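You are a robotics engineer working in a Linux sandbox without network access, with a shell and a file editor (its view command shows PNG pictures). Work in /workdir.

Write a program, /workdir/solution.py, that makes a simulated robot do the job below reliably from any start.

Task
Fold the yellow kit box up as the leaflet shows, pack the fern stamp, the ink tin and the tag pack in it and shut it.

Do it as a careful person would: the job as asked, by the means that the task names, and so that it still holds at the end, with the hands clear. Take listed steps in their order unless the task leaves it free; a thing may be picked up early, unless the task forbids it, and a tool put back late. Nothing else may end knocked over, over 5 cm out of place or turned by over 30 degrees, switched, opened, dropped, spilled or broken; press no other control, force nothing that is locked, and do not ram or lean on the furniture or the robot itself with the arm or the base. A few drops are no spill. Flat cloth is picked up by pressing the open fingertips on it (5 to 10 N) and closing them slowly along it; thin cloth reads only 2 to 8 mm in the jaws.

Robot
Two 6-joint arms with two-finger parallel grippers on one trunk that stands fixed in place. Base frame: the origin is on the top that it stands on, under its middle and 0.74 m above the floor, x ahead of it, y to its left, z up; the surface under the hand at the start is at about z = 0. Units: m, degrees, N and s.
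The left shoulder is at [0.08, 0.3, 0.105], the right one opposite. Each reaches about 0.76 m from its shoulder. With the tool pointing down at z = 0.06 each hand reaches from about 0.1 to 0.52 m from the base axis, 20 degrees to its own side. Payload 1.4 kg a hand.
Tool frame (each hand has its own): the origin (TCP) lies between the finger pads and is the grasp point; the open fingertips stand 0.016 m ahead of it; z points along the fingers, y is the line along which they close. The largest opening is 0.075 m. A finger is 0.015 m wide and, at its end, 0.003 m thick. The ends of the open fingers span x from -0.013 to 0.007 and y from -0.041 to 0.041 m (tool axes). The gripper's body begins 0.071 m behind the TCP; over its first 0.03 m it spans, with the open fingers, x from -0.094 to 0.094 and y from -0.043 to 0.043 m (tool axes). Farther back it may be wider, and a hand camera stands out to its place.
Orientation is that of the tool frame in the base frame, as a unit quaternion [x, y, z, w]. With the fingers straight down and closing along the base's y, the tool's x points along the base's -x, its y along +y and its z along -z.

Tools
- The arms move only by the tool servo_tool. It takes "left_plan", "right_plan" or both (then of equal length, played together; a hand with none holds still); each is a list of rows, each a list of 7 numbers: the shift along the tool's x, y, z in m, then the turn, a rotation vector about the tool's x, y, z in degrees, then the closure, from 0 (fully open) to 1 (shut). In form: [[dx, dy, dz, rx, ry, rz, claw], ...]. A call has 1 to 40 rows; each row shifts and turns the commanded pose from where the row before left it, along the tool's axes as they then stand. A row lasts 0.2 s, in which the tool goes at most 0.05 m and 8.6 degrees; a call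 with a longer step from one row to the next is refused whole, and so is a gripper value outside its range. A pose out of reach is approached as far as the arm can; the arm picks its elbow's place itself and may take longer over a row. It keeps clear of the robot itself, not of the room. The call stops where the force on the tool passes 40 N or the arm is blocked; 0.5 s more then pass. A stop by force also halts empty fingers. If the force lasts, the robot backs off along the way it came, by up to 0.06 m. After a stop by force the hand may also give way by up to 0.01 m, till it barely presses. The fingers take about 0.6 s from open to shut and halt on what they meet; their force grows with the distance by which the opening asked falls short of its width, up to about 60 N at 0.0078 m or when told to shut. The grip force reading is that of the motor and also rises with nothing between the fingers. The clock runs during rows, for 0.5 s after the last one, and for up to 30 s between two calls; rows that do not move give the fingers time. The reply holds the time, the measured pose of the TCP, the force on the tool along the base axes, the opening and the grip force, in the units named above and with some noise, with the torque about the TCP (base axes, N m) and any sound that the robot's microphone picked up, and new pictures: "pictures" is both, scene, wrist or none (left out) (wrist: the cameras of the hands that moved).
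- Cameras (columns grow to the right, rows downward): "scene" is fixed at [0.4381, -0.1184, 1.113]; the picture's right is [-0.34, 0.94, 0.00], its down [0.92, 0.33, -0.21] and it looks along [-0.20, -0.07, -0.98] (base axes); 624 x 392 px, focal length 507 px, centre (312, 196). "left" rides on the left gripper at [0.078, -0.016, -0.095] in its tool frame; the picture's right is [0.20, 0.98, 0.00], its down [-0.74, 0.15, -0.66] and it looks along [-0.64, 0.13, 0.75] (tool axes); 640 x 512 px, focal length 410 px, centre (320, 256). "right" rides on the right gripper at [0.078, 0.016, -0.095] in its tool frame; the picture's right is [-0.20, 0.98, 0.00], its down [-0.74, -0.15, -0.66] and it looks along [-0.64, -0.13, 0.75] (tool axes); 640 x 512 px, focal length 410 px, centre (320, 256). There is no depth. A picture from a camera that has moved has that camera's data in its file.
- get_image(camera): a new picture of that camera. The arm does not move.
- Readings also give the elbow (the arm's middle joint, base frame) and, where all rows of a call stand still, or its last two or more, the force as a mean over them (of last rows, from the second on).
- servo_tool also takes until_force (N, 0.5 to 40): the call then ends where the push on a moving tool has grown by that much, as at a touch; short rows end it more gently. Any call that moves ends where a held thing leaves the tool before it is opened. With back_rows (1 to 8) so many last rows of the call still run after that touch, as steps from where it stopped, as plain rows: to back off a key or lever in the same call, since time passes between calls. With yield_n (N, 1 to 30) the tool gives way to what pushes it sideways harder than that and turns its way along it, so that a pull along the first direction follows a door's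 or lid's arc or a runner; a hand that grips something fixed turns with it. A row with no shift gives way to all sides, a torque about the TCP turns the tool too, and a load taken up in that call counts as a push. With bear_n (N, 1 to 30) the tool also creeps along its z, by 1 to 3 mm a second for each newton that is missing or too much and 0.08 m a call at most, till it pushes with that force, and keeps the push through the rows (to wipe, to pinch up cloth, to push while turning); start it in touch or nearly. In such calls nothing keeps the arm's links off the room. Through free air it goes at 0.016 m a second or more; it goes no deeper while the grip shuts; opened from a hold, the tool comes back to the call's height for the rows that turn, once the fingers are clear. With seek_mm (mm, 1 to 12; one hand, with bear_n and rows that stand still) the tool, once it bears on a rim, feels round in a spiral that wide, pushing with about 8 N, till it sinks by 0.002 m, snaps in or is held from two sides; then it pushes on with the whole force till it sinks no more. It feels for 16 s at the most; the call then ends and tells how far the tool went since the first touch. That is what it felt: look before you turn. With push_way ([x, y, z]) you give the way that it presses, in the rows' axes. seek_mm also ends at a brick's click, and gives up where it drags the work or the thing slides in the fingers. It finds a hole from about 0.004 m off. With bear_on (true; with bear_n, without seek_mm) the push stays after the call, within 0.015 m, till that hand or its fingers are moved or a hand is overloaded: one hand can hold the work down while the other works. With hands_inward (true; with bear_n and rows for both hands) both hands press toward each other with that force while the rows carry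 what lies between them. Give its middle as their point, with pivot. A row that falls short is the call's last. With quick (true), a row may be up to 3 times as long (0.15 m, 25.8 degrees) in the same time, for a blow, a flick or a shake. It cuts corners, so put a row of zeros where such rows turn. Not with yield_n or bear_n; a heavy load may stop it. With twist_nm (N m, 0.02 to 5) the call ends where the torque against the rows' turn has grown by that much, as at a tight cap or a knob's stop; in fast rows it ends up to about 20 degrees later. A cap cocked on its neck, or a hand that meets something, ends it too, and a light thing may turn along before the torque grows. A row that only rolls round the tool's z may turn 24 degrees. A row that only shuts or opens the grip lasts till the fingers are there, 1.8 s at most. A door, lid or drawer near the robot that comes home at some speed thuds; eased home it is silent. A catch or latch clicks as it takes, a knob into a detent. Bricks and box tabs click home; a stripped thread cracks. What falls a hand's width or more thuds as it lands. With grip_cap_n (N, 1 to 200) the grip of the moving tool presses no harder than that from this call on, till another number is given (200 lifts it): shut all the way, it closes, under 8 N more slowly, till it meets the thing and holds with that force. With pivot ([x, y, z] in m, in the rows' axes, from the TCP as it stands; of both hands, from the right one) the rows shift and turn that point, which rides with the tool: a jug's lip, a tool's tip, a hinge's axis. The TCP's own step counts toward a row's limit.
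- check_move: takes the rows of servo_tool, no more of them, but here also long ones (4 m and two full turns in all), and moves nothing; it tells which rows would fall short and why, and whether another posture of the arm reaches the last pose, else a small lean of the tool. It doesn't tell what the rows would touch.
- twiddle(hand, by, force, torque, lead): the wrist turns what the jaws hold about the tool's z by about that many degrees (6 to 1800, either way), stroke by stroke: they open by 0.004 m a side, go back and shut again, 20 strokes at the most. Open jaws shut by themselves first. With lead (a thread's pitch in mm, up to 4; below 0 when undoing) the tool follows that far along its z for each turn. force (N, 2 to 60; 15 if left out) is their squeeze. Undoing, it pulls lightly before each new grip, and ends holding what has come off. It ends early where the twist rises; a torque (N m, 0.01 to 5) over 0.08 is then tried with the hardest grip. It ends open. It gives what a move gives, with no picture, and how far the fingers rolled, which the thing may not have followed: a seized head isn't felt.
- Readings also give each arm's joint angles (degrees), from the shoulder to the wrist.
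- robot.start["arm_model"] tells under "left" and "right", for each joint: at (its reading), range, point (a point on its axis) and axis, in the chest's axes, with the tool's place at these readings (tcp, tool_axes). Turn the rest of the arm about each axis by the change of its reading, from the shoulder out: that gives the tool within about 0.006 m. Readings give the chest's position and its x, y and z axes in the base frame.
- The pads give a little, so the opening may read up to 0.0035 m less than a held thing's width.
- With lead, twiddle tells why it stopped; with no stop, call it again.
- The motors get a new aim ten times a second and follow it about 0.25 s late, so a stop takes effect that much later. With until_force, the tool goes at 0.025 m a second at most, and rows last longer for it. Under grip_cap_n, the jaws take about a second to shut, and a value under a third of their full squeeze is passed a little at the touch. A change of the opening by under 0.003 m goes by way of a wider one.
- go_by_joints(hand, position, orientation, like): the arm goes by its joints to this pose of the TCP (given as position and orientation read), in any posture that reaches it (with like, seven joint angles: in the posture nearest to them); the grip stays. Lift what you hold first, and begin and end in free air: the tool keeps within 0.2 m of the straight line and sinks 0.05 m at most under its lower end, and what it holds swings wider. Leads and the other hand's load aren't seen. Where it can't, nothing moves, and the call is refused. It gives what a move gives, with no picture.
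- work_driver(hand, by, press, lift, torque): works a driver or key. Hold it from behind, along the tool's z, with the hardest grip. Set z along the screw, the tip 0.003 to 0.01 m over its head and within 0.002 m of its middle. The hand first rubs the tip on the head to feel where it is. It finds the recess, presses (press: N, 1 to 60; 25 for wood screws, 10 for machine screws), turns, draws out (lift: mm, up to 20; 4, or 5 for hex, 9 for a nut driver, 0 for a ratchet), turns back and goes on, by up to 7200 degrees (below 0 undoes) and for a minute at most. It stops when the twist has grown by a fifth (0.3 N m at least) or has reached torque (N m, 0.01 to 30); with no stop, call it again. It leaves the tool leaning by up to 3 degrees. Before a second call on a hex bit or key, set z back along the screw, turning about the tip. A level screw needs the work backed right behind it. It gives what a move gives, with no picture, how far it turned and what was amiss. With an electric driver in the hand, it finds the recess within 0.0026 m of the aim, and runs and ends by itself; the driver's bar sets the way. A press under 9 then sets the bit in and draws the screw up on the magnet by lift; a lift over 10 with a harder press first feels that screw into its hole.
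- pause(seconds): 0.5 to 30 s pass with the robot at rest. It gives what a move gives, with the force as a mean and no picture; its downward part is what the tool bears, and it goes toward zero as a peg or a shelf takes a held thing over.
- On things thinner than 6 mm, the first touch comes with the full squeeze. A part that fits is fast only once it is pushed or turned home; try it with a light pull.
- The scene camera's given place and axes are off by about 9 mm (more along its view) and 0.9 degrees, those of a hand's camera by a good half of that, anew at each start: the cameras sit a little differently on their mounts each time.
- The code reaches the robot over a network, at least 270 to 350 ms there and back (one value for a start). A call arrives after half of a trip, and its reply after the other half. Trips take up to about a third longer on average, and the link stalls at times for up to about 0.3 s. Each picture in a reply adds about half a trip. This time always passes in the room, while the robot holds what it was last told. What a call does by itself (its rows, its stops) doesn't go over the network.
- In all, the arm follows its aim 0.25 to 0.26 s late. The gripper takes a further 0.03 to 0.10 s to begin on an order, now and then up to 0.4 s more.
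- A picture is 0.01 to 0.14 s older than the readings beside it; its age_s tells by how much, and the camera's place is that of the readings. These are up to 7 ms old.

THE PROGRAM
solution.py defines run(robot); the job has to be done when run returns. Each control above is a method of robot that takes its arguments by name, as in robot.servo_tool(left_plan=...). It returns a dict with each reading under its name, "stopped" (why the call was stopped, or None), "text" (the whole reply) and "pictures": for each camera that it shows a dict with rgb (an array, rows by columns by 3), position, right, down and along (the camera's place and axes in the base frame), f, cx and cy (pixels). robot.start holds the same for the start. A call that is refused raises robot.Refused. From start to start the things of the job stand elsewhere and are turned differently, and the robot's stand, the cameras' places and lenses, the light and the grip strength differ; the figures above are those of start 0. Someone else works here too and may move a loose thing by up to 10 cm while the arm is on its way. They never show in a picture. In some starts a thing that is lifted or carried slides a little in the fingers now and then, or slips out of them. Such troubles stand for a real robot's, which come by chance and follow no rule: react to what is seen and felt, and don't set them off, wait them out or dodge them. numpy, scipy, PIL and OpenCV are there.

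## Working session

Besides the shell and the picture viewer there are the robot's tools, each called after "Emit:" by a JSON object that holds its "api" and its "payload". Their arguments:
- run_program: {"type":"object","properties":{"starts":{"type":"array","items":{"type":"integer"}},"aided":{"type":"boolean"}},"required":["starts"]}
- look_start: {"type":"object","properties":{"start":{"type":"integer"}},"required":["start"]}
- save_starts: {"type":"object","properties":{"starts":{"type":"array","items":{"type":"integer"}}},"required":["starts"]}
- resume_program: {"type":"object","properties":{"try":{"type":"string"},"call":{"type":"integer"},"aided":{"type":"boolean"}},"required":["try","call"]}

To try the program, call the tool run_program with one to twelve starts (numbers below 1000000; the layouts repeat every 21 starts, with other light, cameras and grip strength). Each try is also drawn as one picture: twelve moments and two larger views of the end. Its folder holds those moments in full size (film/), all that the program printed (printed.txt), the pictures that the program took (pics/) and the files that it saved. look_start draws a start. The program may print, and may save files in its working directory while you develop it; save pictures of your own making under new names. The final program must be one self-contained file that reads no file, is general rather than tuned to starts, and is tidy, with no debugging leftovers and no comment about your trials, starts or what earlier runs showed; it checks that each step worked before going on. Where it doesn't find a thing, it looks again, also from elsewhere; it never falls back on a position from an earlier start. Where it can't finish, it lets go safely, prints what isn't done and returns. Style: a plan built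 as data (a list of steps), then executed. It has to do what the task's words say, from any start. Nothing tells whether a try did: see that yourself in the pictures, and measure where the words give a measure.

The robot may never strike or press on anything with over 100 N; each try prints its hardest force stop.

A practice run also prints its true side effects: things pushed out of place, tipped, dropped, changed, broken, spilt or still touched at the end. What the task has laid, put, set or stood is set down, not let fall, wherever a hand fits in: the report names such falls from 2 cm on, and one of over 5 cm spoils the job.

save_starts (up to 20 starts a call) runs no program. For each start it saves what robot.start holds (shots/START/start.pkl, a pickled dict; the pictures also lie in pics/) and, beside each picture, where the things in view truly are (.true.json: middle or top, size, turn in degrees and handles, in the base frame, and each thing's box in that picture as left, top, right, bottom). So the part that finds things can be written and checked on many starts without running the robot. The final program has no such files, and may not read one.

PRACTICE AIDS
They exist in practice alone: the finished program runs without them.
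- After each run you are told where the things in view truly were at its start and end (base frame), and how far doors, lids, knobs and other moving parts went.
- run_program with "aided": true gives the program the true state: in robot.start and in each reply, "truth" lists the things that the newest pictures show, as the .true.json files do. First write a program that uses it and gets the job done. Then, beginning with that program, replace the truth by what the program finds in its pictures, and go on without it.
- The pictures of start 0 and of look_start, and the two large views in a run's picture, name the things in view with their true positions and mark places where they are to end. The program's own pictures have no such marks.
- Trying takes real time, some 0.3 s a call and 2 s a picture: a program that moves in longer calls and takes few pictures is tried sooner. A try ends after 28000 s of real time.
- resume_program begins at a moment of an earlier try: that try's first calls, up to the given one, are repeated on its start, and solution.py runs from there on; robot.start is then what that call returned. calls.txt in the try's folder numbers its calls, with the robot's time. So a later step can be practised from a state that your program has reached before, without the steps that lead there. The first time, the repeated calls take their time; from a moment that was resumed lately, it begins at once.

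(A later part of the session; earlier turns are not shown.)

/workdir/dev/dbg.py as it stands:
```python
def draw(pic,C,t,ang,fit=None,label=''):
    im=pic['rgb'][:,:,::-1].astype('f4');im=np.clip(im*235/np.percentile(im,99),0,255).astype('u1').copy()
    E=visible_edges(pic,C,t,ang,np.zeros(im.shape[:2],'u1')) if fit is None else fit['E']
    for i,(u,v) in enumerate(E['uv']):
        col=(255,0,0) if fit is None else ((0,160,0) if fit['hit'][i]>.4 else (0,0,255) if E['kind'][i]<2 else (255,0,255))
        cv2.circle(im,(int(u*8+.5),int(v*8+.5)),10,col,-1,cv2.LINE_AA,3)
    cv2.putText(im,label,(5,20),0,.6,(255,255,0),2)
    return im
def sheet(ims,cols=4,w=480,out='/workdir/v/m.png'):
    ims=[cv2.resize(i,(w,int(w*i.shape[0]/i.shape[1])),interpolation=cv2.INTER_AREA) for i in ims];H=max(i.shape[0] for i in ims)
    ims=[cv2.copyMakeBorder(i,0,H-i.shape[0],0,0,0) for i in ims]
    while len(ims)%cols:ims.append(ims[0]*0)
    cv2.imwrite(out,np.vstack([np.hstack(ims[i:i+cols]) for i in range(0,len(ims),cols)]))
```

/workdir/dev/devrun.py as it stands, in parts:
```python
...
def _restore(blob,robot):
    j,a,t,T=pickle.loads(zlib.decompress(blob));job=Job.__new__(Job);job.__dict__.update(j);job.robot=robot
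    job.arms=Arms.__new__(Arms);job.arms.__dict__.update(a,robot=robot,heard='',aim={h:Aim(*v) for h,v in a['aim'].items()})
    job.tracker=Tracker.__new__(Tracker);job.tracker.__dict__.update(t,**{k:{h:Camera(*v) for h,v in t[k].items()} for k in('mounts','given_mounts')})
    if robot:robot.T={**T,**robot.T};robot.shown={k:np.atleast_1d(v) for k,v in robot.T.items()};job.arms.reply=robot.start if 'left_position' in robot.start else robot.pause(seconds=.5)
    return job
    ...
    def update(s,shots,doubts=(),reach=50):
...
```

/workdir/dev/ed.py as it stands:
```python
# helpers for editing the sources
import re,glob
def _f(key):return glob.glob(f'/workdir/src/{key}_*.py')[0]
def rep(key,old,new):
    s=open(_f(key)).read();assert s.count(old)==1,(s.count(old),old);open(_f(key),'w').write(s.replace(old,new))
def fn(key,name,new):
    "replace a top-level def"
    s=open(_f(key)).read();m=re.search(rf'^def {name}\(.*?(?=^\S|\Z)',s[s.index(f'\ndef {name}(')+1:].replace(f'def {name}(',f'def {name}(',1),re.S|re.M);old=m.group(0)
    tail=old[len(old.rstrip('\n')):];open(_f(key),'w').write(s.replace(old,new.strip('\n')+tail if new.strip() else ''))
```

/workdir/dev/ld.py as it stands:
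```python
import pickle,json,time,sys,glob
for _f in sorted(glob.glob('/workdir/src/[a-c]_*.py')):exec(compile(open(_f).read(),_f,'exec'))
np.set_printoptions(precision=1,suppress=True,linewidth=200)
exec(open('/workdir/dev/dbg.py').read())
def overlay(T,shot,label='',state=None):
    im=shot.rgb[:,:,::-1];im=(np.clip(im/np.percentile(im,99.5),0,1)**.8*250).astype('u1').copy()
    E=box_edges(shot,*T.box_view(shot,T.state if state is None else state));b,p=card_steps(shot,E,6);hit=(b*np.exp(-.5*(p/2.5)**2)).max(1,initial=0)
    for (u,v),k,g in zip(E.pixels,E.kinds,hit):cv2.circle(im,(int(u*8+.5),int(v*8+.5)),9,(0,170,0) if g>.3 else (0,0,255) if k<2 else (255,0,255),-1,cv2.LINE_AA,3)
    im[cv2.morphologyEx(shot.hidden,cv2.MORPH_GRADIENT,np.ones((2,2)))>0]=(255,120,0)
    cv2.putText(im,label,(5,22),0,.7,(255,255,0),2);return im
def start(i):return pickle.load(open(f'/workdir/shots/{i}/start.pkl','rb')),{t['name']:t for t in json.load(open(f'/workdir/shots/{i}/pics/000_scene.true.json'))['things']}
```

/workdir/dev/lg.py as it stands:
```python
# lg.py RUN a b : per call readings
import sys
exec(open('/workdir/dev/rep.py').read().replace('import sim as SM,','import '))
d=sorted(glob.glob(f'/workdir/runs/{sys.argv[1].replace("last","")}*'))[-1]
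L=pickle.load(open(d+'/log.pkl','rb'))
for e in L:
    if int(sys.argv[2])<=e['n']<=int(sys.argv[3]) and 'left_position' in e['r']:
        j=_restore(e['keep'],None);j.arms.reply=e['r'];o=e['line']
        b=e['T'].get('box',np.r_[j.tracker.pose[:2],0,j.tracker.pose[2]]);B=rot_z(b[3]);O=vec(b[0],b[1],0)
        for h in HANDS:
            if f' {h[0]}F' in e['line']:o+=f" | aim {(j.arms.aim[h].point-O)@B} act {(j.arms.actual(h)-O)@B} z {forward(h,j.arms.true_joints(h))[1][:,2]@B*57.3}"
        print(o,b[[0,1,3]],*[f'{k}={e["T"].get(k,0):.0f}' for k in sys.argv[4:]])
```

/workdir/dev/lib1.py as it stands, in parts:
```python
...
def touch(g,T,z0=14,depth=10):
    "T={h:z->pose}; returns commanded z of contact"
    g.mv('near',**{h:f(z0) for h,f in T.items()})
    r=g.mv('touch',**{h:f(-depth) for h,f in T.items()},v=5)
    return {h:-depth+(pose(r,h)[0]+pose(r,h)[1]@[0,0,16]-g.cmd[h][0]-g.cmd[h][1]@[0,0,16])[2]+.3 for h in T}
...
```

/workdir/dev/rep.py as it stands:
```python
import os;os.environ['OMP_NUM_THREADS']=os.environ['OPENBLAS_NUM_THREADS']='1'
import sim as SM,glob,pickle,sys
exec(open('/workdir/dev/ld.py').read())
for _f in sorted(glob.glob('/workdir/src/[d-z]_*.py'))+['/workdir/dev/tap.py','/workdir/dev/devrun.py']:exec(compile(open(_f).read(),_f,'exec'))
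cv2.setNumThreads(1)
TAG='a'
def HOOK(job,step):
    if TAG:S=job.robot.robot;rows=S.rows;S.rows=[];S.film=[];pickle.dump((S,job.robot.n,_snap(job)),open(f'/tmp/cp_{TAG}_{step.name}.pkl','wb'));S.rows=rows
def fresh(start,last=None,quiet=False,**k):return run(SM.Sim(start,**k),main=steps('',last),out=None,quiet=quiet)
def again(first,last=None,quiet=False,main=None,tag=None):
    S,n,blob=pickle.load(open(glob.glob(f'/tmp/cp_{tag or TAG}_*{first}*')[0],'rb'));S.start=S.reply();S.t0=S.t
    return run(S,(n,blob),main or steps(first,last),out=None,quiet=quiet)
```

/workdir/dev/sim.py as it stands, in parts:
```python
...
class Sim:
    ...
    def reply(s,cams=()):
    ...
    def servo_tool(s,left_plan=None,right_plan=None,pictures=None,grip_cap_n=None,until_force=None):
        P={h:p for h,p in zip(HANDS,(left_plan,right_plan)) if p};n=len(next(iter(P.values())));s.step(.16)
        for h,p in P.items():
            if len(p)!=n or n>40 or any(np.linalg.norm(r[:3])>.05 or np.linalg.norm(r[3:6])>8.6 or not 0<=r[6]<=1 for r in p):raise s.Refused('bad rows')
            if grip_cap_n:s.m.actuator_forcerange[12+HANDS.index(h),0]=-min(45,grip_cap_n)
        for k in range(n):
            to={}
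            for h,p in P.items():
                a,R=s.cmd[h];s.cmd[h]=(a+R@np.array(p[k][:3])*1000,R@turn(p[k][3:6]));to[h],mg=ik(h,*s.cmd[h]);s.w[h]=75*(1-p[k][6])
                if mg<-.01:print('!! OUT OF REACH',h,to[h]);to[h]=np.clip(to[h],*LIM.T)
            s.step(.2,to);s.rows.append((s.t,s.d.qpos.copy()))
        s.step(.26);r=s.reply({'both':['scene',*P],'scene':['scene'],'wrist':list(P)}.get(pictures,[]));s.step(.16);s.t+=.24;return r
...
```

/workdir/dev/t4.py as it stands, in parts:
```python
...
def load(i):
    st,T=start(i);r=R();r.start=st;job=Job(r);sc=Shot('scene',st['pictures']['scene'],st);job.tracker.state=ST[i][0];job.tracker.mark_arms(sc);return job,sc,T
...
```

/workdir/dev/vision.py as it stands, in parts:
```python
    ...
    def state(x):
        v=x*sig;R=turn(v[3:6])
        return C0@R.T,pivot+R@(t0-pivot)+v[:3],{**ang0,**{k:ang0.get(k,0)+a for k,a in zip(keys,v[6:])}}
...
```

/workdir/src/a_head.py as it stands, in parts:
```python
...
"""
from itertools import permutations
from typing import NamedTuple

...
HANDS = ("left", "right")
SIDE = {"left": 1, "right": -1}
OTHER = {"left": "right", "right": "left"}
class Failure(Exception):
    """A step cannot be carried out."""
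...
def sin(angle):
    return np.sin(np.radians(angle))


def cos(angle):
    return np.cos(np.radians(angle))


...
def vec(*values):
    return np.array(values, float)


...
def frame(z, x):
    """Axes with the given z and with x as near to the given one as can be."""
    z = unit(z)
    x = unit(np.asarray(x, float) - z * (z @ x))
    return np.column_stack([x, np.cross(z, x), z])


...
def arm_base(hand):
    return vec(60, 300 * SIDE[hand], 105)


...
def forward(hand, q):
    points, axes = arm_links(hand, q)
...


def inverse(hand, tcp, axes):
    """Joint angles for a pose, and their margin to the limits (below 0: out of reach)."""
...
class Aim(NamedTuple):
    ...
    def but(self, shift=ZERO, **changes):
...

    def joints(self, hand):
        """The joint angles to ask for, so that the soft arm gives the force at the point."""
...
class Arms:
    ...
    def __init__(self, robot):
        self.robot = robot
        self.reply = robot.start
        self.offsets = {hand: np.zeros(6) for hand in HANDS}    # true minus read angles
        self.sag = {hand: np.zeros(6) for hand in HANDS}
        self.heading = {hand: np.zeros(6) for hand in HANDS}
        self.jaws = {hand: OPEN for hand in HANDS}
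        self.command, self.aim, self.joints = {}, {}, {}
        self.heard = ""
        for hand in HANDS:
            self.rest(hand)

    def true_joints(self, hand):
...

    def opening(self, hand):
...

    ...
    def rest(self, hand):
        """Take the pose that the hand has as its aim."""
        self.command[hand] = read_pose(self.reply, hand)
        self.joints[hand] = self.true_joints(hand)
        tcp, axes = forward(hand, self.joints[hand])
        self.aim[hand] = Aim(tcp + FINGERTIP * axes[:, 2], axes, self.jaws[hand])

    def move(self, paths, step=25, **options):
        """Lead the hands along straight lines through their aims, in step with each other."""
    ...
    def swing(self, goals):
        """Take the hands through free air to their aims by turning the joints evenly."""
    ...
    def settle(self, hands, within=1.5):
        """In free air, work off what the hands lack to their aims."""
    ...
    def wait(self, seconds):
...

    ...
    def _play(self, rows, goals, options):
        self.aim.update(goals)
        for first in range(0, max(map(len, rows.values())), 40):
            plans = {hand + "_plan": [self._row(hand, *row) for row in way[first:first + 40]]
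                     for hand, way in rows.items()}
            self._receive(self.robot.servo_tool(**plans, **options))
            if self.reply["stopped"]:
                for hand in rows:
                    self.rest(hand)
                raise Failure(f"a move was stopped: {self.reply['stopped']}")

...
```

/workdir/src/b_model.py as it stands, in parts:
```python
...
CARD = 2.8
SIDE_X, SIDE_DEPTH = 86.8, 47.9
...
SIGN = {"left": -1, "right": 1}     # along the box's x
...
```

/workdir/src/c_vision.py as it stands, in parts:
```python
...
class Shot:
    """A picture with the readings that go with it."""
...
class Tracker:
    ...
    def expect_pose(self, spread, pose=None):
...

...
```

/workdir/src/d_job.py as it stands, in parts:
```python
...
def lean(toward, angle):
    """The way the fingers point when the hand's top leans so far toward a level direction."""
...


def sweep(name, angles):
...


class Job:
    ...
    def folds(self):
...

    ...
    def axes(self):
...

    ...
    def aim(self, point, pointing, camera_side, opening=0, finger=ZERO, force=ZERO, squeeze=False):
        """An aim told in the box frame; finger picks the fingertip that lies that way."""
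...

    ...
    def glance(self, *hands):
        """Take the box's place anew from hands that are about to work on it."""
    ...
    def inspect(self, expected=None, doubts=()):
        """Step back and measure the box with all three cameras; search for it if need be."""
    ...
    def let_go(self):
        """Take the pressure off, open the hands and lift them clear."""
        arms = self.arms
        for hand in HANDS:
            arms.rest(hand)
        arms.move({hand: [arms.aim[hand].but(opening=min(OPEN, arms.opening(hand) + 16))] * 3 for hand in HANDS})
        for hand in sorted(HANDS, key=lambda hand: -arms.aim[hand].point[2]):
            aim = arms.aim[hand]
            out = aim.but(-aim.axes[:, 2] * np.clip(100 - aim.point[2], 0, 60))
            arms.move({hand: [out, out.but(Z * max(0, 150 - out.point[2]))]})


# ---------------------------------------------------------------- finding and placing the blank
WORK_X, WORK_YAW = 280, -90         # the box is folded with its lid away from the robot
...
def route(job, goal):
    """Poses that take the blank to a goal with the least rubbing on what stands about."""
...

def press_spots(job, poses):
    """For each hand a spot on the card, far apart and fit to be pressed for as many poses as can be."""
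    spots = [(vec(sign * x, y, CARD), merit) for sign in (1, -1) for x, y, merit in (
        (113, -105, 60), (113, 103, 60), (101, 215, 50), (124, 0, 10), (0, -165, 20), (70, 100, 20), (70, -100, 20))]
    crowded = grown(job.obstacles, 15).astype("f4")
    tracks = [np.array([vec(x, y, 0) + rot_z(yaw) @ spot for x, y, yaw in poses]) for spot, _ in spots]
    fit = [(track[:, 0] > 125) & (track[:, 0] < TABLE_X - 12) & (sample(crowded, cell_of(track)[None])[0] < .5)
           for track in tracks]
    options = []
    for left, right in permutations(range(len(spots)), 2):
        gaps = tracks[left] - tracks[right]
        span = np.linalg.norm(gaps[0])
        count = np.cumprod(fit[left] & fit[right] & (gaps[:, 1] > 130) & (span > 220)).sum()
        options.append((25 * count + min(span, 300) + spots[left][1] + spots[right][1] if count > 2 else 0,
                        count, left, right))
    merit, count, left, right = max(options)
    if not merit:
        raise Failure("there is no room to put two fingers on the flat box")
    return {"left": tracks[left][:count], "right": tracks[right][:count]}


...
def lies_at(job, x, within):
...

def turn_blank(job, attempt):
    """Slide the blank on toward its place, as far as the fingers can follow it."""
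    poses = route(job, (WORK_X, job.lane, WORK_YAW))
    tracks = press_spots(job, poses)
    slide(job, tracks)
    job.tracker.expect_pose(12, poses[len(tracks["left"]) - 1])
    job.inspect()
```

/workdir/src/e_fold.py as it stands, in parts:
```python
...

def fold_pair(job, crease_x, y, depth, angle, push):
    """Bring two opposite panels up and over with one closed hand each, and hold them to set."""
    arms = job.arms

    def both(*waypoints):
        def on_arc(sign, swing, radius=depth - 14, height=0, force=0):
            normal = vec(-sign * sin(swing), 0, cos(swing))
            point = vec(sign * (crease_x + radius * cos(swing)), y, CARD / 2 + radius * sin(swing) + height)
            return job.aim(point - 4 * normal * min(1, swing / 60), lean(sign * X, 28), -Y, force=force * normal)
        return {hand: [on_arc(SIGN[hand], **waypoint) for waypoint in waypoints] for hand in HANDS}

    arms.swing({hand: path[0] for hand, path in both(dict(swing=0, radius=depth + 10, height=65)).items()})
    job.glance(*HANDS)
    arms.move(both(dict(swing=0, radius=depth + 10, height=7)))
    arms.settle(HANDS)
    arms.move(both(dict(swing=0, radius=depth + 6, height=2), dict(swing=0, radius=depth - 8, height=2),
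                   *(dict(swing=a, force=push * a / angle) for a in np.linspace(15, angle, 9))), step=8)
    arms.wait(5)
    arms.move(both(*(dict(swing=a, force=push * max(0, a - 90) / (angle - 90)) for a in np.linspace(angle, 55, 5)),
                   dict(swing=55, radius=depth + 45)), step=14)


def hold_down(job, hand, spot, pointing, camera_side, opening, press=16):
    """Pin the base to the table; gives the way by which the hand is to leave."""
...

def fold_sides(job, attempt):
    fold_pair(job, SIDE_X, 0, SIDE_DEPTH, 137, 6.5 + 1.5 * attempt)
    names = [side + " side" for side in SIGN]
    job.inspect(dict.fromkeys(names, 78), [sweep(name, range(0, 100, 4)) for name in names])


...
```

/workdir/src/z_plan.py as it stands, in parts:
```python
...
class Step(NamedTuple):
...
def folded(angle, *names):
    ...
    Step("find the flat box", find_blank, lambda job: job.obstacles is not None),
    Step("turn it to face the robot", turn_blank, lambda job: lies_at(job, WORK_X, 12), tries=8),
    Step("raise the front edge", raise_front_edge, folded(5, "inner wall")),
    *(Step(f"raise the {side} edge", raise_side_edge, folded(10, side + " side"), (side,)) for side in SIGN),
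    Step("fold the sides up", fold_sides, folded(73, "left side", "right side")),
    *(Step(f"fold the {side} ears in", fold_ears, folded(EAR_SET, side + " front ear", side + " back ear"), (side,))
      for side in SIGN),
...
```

```bash
cd /workdir/dev && python3 lg.py 027_start6 20 76 | grep slide | grep ' 2.8\]' | sed 's/ z \[[^]]*\]//g; s/ w0//g; s/  */ /g' | cut -c1-170; cat > refit.py <<'EOF'
exec(open('/workdir/dev/rep.py').read())
def logs(run):
    d=sorted(glob.glob(f'/workdir/runs/{run}*'))[-1];return {e['n']:e for e in pickle.load(open(d+'/log.pkl','rb'))},pickle.load(open(d+'/fits.pkl','rb'))
def shots_of(L,f):
    ns=[n for n in sorted(L) if n<=f['n'] and L[n]['r'].get('pictures')][-f['k']:];out=[]
    for n in ns:
        r=[L[m]['r'] for m in sorted(L) if m<=n and 'left_position' in L[m]['r']][-1];(c,p),=L[n]['r']['pictures'].items();out.append(Shot(c,p,r))
    return out
EOF
cat > t5.py <<'EOF'
exec(open('refit.py').read())
for run in sys.argv[1:]:
    L,F=logs(run);T=_restore(F[2]['keep'],None).tracker;T0=_restore(F[0]['keep'],None).tracker;T.state,T.cov=T0.state,T0.cov
    est=_restore(F[-1]['keep'],None).tracker.state;done=set()
    for f in F[:12]:
        if f['n'] in done:continue
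        done.add(f['n']);T.expect_pose(.6,L[f['n']]['T']['box'][[0,1,3]]);sh=T.update(shots_of(L,f),(),110 if len(done)<4 else 40);print(f'{sh:.2f}',end=' ')
    print('\n',run,'scene',T.state[T.SCENE],est[T.SCENE])
    for h in HANDS:
        o=T.state[T.OFFSETS[h]];print(h,o,'est',est[T.OFFSETS[h]],'mount',T.mounts[h].place-T.given_mounts[h].place,end=' tip err')
        for p in((280,-100,20),(150,-100,20),(400,0,20),(280,-400*-SIDE[h],20)):q=inverse(h,vec(*p),frame(lean(SIDE[h]*Y,15),-X))[0];print(forward(h,q+o)[0]-forward(h,q)[0],end='')
        print()
EOF
python3 t5.py 027_start6 027_start7 > /tmp/a.txt & python3 t5.py 027_start9; wait; cat /tmp/a.txt
```

```text
#29 slide t51 lF-1,-1,7 rF-1,2,7 | aim [-113.7 103.4 2.8] act [-113. 102.8 5.4] | aim [ 114.3 -102.4 2.8] act [ 111.8 -101.6 2.7] [ 281. -189. 10.]
#30 slide t54 lF-2,0,7 rF3,3,7 | aim [-121.3 103.6 2.8] act [-112.3 103.9 5.2] | aim [ 104.2 -104.9 2.8] act [ 109.2 -104.6 3.4] [ 271. -194. 9.]
#31 slide t57 lF-2,0,2 rF-3,2,5 | aim [-97.8 113.7 2.8] act [-90.5 116.3 4.5] | aim [ 109.3 -114.6 2.8] act [ 109.3 -111.8 3.2] [ 293. -211. -4.]
#32 slide t60 lF-1,-4,6 rF3,1,8 | aim [-83.8 127.3 2.8] act [-79.7 126.7 3. ] | aim [ 108.2 -114.7 2.8] act [ 107. -110.1 3.3] [ 326. -196. -20.]
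#33 slide t63 lF-2,-1,3 rF3,-1,7 | aim [-80.2 136.2 2.8] act [-75. 141.1 1.9] | aim [ 97.7 -118.9 2.8] act [ 100.5 -111.4 3. ] [ 316. -177. -37.]
#34 slide t65 lF-2,0,3 rF4,-1,7 | aim [-65.4 148. 2.8] act [-67.1 152. 1.6] | aim [ 72.9 -128. 2.8] act [ 90.7 -116.4 3.2] [ 303. -160. -49.]
#35 slide t66 lF-4,0,5 rF3,0,8 | aim [-40.1 169.9 2.8] act [-66.8 152.3 1.1] | aim [ -8.9 -138.7 2.8] act [ 90.5 -116.4 3.1] [ 303. -160. -49.]
#36 slide t67 lF-2,0,4 rF4,0,7 | aim [-54.8 171.3 2.8] act [-68.2 151.7 1.2] | aim [ -49.9 -143.5 2.8] act [ 91.5 -115.9 3. ] [ 302. -159. -50.]
#50 slide t87 lF-2,0,11 rF0,-1,13 | aim [-113.7 103.1 2.8] act [-105.7 107.5 2.1] | aim [ 113.8 -103.3 2.8] act [234.2 -99.3 0.8] [ 330. -194. -40.]
#51 slide t89 lF-2,-2,9 rF3,-5,9 | aim [-125.2 112.3 2.8] act [-107.3 109.5 2.5] | aim [100.2 -96.3 2.8] act [234.4 -99.7 1.2] [ 332. -189. -41.]
#52 slide t92 lF-3,-2,6 rF6,-3,7 | aim [-126. 110.8 2.8] act [-106.9 112. 2.1] | aim [ 34.8 -145.1 2.8] act [ 192.2 -123.2 1.4] [ 352. -165. -45.]
#53 slide t95 lF-4,1,8 rF5,-2,6 | aim [-116.3 110.7 2.8] act [-105.9 113.9 1.7] | aim [ -32.4 -181.2 2.8] act [ 127.3 -149.5 1. ] [ 371. -159. -48.]
#54 slide t97 lF1,-4,6 rF4,-4,7 | aim [-112. 108. 2.8] act [-107.6 113.2 1.8] | aim [ -62.1 -193.3 2.8] act [ 85. -144.7 0.9] [ 374. -158. -55.]
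#55 slide t99 lF4,1,7 rF3,-2,8 | aim [-119.7 98.1 2.8] act [-105.1 108.9 1.7] | aim [ -67.4 -201.8 2.8] act [ 84.7 -145. 0.8] [ 365. -156. -56.]
#69 slide t119 lF-1,1,10 rF1,1,9 | aim [-115.9 103.9 2.8] act [-110.4 108.6 2.2] | aim [ 110.8 -103.4 2.8] act [228.5 -53.4 1.2] [ 367. -157. -55.]
#70 slide t122 lF3,-4,10 rF6,-2,6 | aim [-145. 87.4 2.8] act [-115.6 105. 3.2] | aim [ 72.5 -129.5 2.8] act [216.4 -64.4 1.6] [ 357. -157. -54.]
#71 slide t125 lF-4,0,7 rF6,-1,6 | aim [-135.8 105.5 2.8] act [-113.2 107.5 2.7] | aim [ 7.3 -159.1 2.8] act [ 159.1 -100.3 1.4] [ 357. -157. -54.]
#72 slide t127 lF-3,1,8 rF2,-5,8 | aim [-120.9 101.8 2.8] act [-111.1 108.8 2.5] | aim [ -4.9 -183.7 2.8] act [ 129.6 -113.4 0.8] [ 353. -143. -65.]
#73 slide t129 lF5,1,10 rF1,-2,8 | aim [-118.7 84. 2.8] act [-109.9 103.3 3. ] | aim [ -12. -201.5 2.8] act [ 119.7 -139.2 0.5] [ 349. -142. -66.]
0.88 0.95 0.93 0.94 0.87 0.91 0.84 0.86 0.82 
 027_start9 scene [-4.4  5.3  3.6  0.5  0.8 -0.9] [-5.1  0.5  2.4  0.2  0.9 -2.1]
left [ 0.8 -0.4  1.1 -1.4  0.2  0.6] est [ 1.3 -0.   0.5 -1.2  0.  -0.2] mount [-3.1 -4.4 12. ] tip err[-4.6 -3.6 -2. ][-4.9 -1.5 -1.9][-2.9 -5.1 -2.2][ 0.8 -3.  -3.4]
right [ 0.4  1.6 -1.3  2.   0.3  2. ] est [-1.3  0.4 -0.2  2.3  0.   1.4] mount [-3.3 -0.9  5.8] tip err[-3.2  0.9 -2.1][-2.5 -0.4 -0.2][-5.1  0.8 -6. ][-2.1  3.5  0.3]
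0.96 0.93 0.93 0.93 0.89 0.89 0.91 0.90 0.92 
 027_start6 scene [-4.3  3.2 -2.5  0.   1.7 -0.4] [-1.1  3.3 -4.1  0.3  1.9  0.1]
left [-0.1  1.2 -1.1  1.8  1.2 -2.7] est [-0.2  0.4 -0.2  1.8  1.2 -2.3] mount [5.9 0.3 3.5] tip err[ 1.6  7.1 -6.1][ 3.2  5.9 -5.5][-0.5  7.5 -5.7][-4.2  4.4 -0.1]
right [ 0.  -0.6  0.5 -0.2  0.2 -0.7] est [ 0.7 -0.4  0.3 -0.1  0.2 -0.5] mount [ 7.   6.4 -6.9] tip err[-0.8 -1.5  0.5][-0.4 -1.7 -0.5][-0.3 -1.2  1.8][-1.3 -0.4  0.4]
0.94 0.95 0.87 0.87 0.84 0.91 0.86 0.94 0.92 0.88 
 027_start7 scene [ 0.5  5.8 -2.   0.4  0.8  0.3] [-2.1  7.1 -3.8  0.4  1.2  0.2]
left [-0.7  1.2 -0.7  2.5  1.7 -1.4] est [ 0.5 -0.2  0.8  2.8  1.7 -0.2] mount [ 1.8 -0.3  4.9] tip err[ 3.3 13.1 -8.5][ 6.2 11.2 -8.1][-1.3 13.6 -7.6][-10.6   3.9  -0.1]
right [-1.4  1.7 -0.6  1.4 -0.1  0.4] est [ 0.  -0.3  0.8  2.3 -0.1  1.8] mount [-4.7  0.2  7.6] tip err[ 0.6 -6.9 -5.1][ 1.5 -5.  -3.1][  2.4 -10.5  -9.7][-6.1 -2.4 -2.9]
```

```bash
cd /workdir && python3 - <<'EOF'
exec(open('dev/ed.py').read())
rep('a','from itertools import permutations\n','')
rep('a','''            if self.reply["stopped"]:
                for hand in rows:
                    self.rest(hand)
                raise Failure(f"a move was stopped: {self.reply['stopped']}")''','''            if self.reply["stopped"] or "out of reach" in self.reply["text"]:
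                raise Failure(f"a move fell short: {self.reply['stopped'] or 'out of reach'}")''')
rep('a','''        self.sag = {hand: np.zeros(6) for hand in HANDS}
        self.heading = {hand: np.zeros(6) for hand in HANDS}
''','')
rep('a','self.command, self.aim, self.joints = {}, {}, {}','self.command, self.aim, self.joints, self.sag, self.heading = {}, {}, {}, {}, {}')
rep('a','''        self.joints[hand] = self.true_joints(hand)
''','''        self.joints[hand] = self.true_joints(hand)
        self.sag[hand] = self.heading[hand] = np.zeros(6)
''')
rep('d','''            arms.move({hand: [out, out.but(Z * max(0, 150 - out.point[2]))]})
''','''            arms.move({hand: [out, out.but(Z * max(0, 150 - out.point[2]))]})
            arms.rest(hand)
''')
fn('d','press_spots','')
fn('d','slide','''
def slide(job, poses, y=0, camera_side=-Y):
    """Hold the box by its right side wall and slide it through the poses."""
    arms, hand = job.arms, "right"

    def astride(height, opening, x=SIDE_X):
        return job.aim((x, y, height), -Z, camera_side, opening)

    middle = SIDE_X + 30 * cos(job.folds["right side"])
    arms.swing({hand: astride(110, 44, middle)})
    job.glance(hand)
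    arms.move({hand: astride(62, 44, middle)}, grip_cap_n=30)
    arms.settle([hand])
    arms.move({hand: [astride(14, 44, middle), astride(14, 20, middle)] + [astride(14, 0)] * 3}, step=14)
    if not 1 < arms.opening(hand) + 1 < 8:
        raise Failure("the side wall is not in the hand")
    path = []
    for pose in poses:
        job.tracker.expect_pose(10, pose)
        path.append(astride(17, 0))
    arms.move({hand: path}, step=8)
    arms.move({hand: [astride(14, 0), astride(14, 20, SIDE_X + 3), astride(14, 44, middle),
                      astride(110, 44, middle)]}, step=14)
    job.inspect({"right side": job.folds["right side"]})
''')
fn('d','turn_blank','''
def turn_blank(job, attempt):
    slide(job, route(job, (WORK_X, job.lane, WORK_YAW)))
''')
fn('e','fold_pair','''
def fold_up(job, hands, crease_x, y, depth, angle, push):
    """With each closed hand, bring the panel on its side up and over, and hold it to set."""
    arms = job.arms

    def paths(*waypoints):
        def on_arc(sign, swing, radius=depth - 14, height=0, force=0):
            normal = vec(-sign * sin(swing), 0, cos(swing))
            point = vec(sign * (crease_x + radius * cos(swing)), y, CARD / 2 + radius * sin(swing) + height)
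            return job.aim(point - 4 * normal * min(1, swing / 60), lean(sign * X, 28), -Y, force=force * normal)
        return {hand: [on_arc(SIGN[hand], **waypoint) for waypoint in waypoints] for hand in hands}

    arms.swing({hand: path[0] for hand, path in paths(dict(swing=0, radius=depth + 12, height=65)).items()})
    job.glance(*hands)
    arms.move(paths(dict(swing=0, radius=depth + 12, height=7)))
    arms.settle(hands)
    arms.move(paths(dict(swing=0, radius=depth + 6, height=2), dict(swing=0, radius=depth - 8, height=2),
                    *(dict(swing=a, force=push * a / angle) for a in np.linspace(15, angle, 9))), step=8)
    arms.wait(5)
    arms.move(paths(*(dict(swing=a, force=push * max(0, a - 90) / (angle - 90)) for a in np.linspace(angle, 55, 5)),
                    dict(swing=55, radius=depth + 45)), step=14)
''')
fn('e','fold_sides','''
def fold_side(job, attempt, side):
    helper, name = OTHER[side], side + " side"
    spot = vec(-50 * SIGN[side], 20, 0)
    home = job.axes.T @ (arm_base(helper) - job.point(spot)) * (1, 1, 0)
    away = hold_down(job, helper, spot[:2], lean(home, 18), Y * (1 if home[1] > 0 else -1), 0)
    fold_up(job, [side], SIDE_X, 0, SIDE_DEPTH, 137, 6.5 + 1.5 * attempt)
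    job.arms.move(away)
    job.inspect({name: 78}, [sweep(name, range(0, 100, 4))])
''')
rep('z','''    Step("turn it to face the robot", turn_blank, lambda job: lies_at(job, WORK_X, 12), tries=8),
    Step("raise the front edge", raise_front_edge, folded(5, "inner wall")),
    *(Step(f"raise the {side} edge", raise_side_edge, folded(10, side + " side"), (side,)) for side in SIGN),
    Step("fold the sides up", fold_sides, folded(73, "left side", "right side")),
''','''    Step("raise the right edge", raise_side_edge, folded(10, "right side"), ("right",)),
    Step("fold the right side up", fold_side, folded(73, "right side"), ("right",)),
    Step("turn the box to face the robot", turn_blank, lambda job: lies_at(job, WORK_X, 12)),
    Step("raise the front edge", raise_front_edge, folded(5, "inner wall")),
    Step("raise the left edge", raise_side_edge, folded(10, "left side"), ("left",)),
    Step("fold the left side up", fold_side, folded(73, "left side"), ("left",)),
''')
s=open('dev/sim.py').read()
s=s.replace("""                if mg<-.01:""","""                for nm,pt in(('cam',(98,-16*SIDE[h],-105)),('fin',(-94,0,-70))):
                    c=s.cmd[h][0]+s.cmd[h][1]@pt;dd=np.hypot(c[0]-60,c[1]-300*SIDE[h])
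                    if dd<100 and c[2]<220:s.touch[h[0]+nm+'-mount!']=max(s.touch.get(h[0]+nm+'-mount!',0),110-dd)
                if mg<-.01:""")
open('dev/sim.py','w').write(s)
EOF
cd dev; cat > t.py <<'EOF'
exec(open('rep.py').read())
for a in sys.argv[2:]:
    TAG='s'+a;print('#### start',a);j=fresh(int(a),sys.argv[1],edge=440)
EOF
(timeout 570 python3 t.py turn 9 12 5 > /tmp/a.txt &  timeout 570 python3 t.py turn 7 20 19 >/tmp/b.txt; wait); cat /tmp/a.txt /tmp/b.txt | grep -v '^==' | grep -E 'start|slide|\{|:|see3|NOT' | cut -c1-170
```

```text
#### start 9
#14 find_blank t26 rF5,-2,3 w75  {'rcam-mount!': 66} 
#16 find_blank t29 rF0,-4,1 w75  {'rcam-mount!': 67} 
#18 find_blank t33 rF3,6,2 w75  {'rcam-mount!': 44} 
   @36 see3 0.98 0.4,-1.0,-0.1 RS~-0
   @50 see3 0.98 0.1,-1.1,-0.2 RS~-0
   @63 see3 0.98 -0.1,-1.1,-0.3 RS~-0
NOT DONE raise the right edge
#### start 12
#1 find_blank t1 lF4,0,3 w75 rF-3,3,-3 w75  box=159,-110,2,1,0 {'IW-mount': 324, 'mount-tab': 115} 
#4 find_blank t8 lF-1,6,-4 w75  {'LBE-mast': 2} 
#5 find_blank t10 lF1,-5,3 w75  {'IW-mount': 540, 'mount-tab': 48} 
   @10 see3 0.84 -3.9,-2.7,-0.6
#11 find_blank t18 lF-1,5,-2 w75  {'IW-mount': 526} 
#14 find_blank t27 rF5,-6,3 w75  {'rcam-mount!': 62} 
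#16 find_blank t30 rF2,-2,4 w75  {'rcam-mount!': 96} 
#18 find_blank t34 rF-1,5,3 w75  {'rcam-mount!': 84} 
#20 find_blank t36 rF-5,0,-5 w75  {'rcam-mount!': 12} 
#24 pry t42 rF3,1,3 w71  {'IW-mount': 521} 
#27 pry t49 rF2,-1,24 w50  {'LBE-mast': 6} 
#29 pry t55 rF-4,-3,-2 w63  WT=-5 {'lbody-rwrist': 15} 
   @34 see3 0.95 -1.7,0.7,-0.3 RS~-0
#38 pry t67 rF-12,-6,30 w70  {'IW-mount': 502, 'LBE-mast': 2} 
#40 pry t72 rF2,-1,25 w50  {'LBE-mast': 6} 
#42 pry t78 rF-4,-3,-2 w63  LBE=2 {'lbody-rwrist': 15} 
   @47 see3 0.95 -1.5,0.5,-0.3 RS~0
#51 pry t90 rF-10,-4,27 w70  LBE=0 {'IW-mount': 524} 
#53 pry t95 rF1,-2,24 w50  {'LBE-mast': 5} 
#55 pry t101 rF-4,-3,-3 w63  {'lbody-rwrist': 7} 
   @60 see3 0.95 -1.4,0.5,-0.3 RS~0
NOT DONE raise the right edge
#### start 5
#14 find_blank t26 rF3,1,2 w75  {'rcam-mount!': 22} 
   @36 see3 0.96 -0.2,-0.6,-0.0 RS~-0
   @51 see3 0.96 -0.4,-1.3,-0.1 RS~-0
   @66 see3 0.96 -0.5,-1.6,-0.1 RS~-0
NOT DONE raise the right edge
#### start 7
#16 find_blank t30 rF0,-2,3 w75  {'rcam-mount!': 11} 
   @34 see3 0.96 -0.6,-0.4,-0.1 RS~-1
   @47 see3 0.97 -0.7,-0.5,-0.1 RS~-0
   @60 see3 0.97 -0.7,-0.7,-0.2 RS~-0
NOT DONE raise the right edge
#### start 20
#14 find_blank t26 rF5,-1,3 w75  {'rcam-mount!': 16} 
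#16 find_blank t29 rF-2,-1,4 w75  {'rcam-mount!': 17} 
   @34 see3 0.97 0.4,-0.7,-0.1 RS~6
   @48 see3 0.98 0.1,-0.6,-0.0 RS~23
#51 hold_down t94 lF2,-6,12 w-0  {'lwrist-rbody': 10} 
#55 hold_down t100 lF-5,1,29 w-0  {'lwrist-rbody': 25} 
#60 fold_up t111 rF6,-1,9 w-0  box=291,-194,1,3,0 RS=100 {'lbody-rbody': 6} 
   @68 see3 0.98 2.6,-0.5,0.2 RS~58
#69 hold_down t130 lF-2,17,-5 w-0  {'lwrist-rbody': 3} 
#76 fold_up t140 rF-10,-4,-2 w-0  {'lwrist-rupper': 12} 
#78 fold_up t142 rF-33,-11,5 w-0  LS=1 {'lwrist-rupper': 66} 
#84 fold_up t159 rF-2,0,-2 w-0  RBE=0 RFE=0 RS=79 {'lwrist-rupper': 44} 
#86 stand_back t164 lF1,-4,2 w-0 rF4,2,5 w-0  {'lwrist-rupper': 18} 
   @90 see3 0.97 1.9,0.1,0.2 RS~77(79)
#96 slide t176 rF6,2,1 w3  box=260,-209,2,3,0 RS=91  
#97 slide t185 rF7,2,1 w3  box=307,-105,3,-79,1 BW=-2 L=-3  
#98 slide t188 rF6,2,0 w3  box=285,-79,3,-91,1  
#99 slide t191 rF0,2,-3 w44  box=285,-77,2,-91,0 BW=0 RS=79  
   @104 see3 0.97 0.8,0.3,0.1 RS~77(79)
#### start 19
   @10 see3 0.95 0.8,-3.3,-0.4
#14 find_blank t28 rF3,-5,4 w75  {'rcam-mount!': 92} 
#16 find_blank t31 rF-1,-3,2 w75  {'rcam-mount!': 94} 
#18 find_blank t35 rF4,4,2 w75  {'rcam-mount!': 47} 
   @37 see3 0.96 -0.2,-2.1,-0.2 RS~16
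#40 hold_down t70 lF1,-9,14 w-0  {'lwrist-rbody': 11} 
#44 hold_down t75 lF-3,-3,32 w-0  {'lwrist-rbody': 24} 
#45 fold_up t78 rF-3,1,-2 w-0  {'lwrist-rbody': 46} 
   @58 see3 0.97 0.4,-2.2,-0.1 RS~74(77)
#65 slide t113 rF5,0,1 w3  box=282,-203,2,-33,0 RS=91  
#66 slide t120 rF5,0,1 w3  box=282,-112,3,-90,1 L=-2  
#67 slide t124 rF-1,2,-2 w44  box=282,-107,1,-91,0 RS=77  
   @72 see3 0.95 1.2,-2.3,-0.1 RS~74(77)
```

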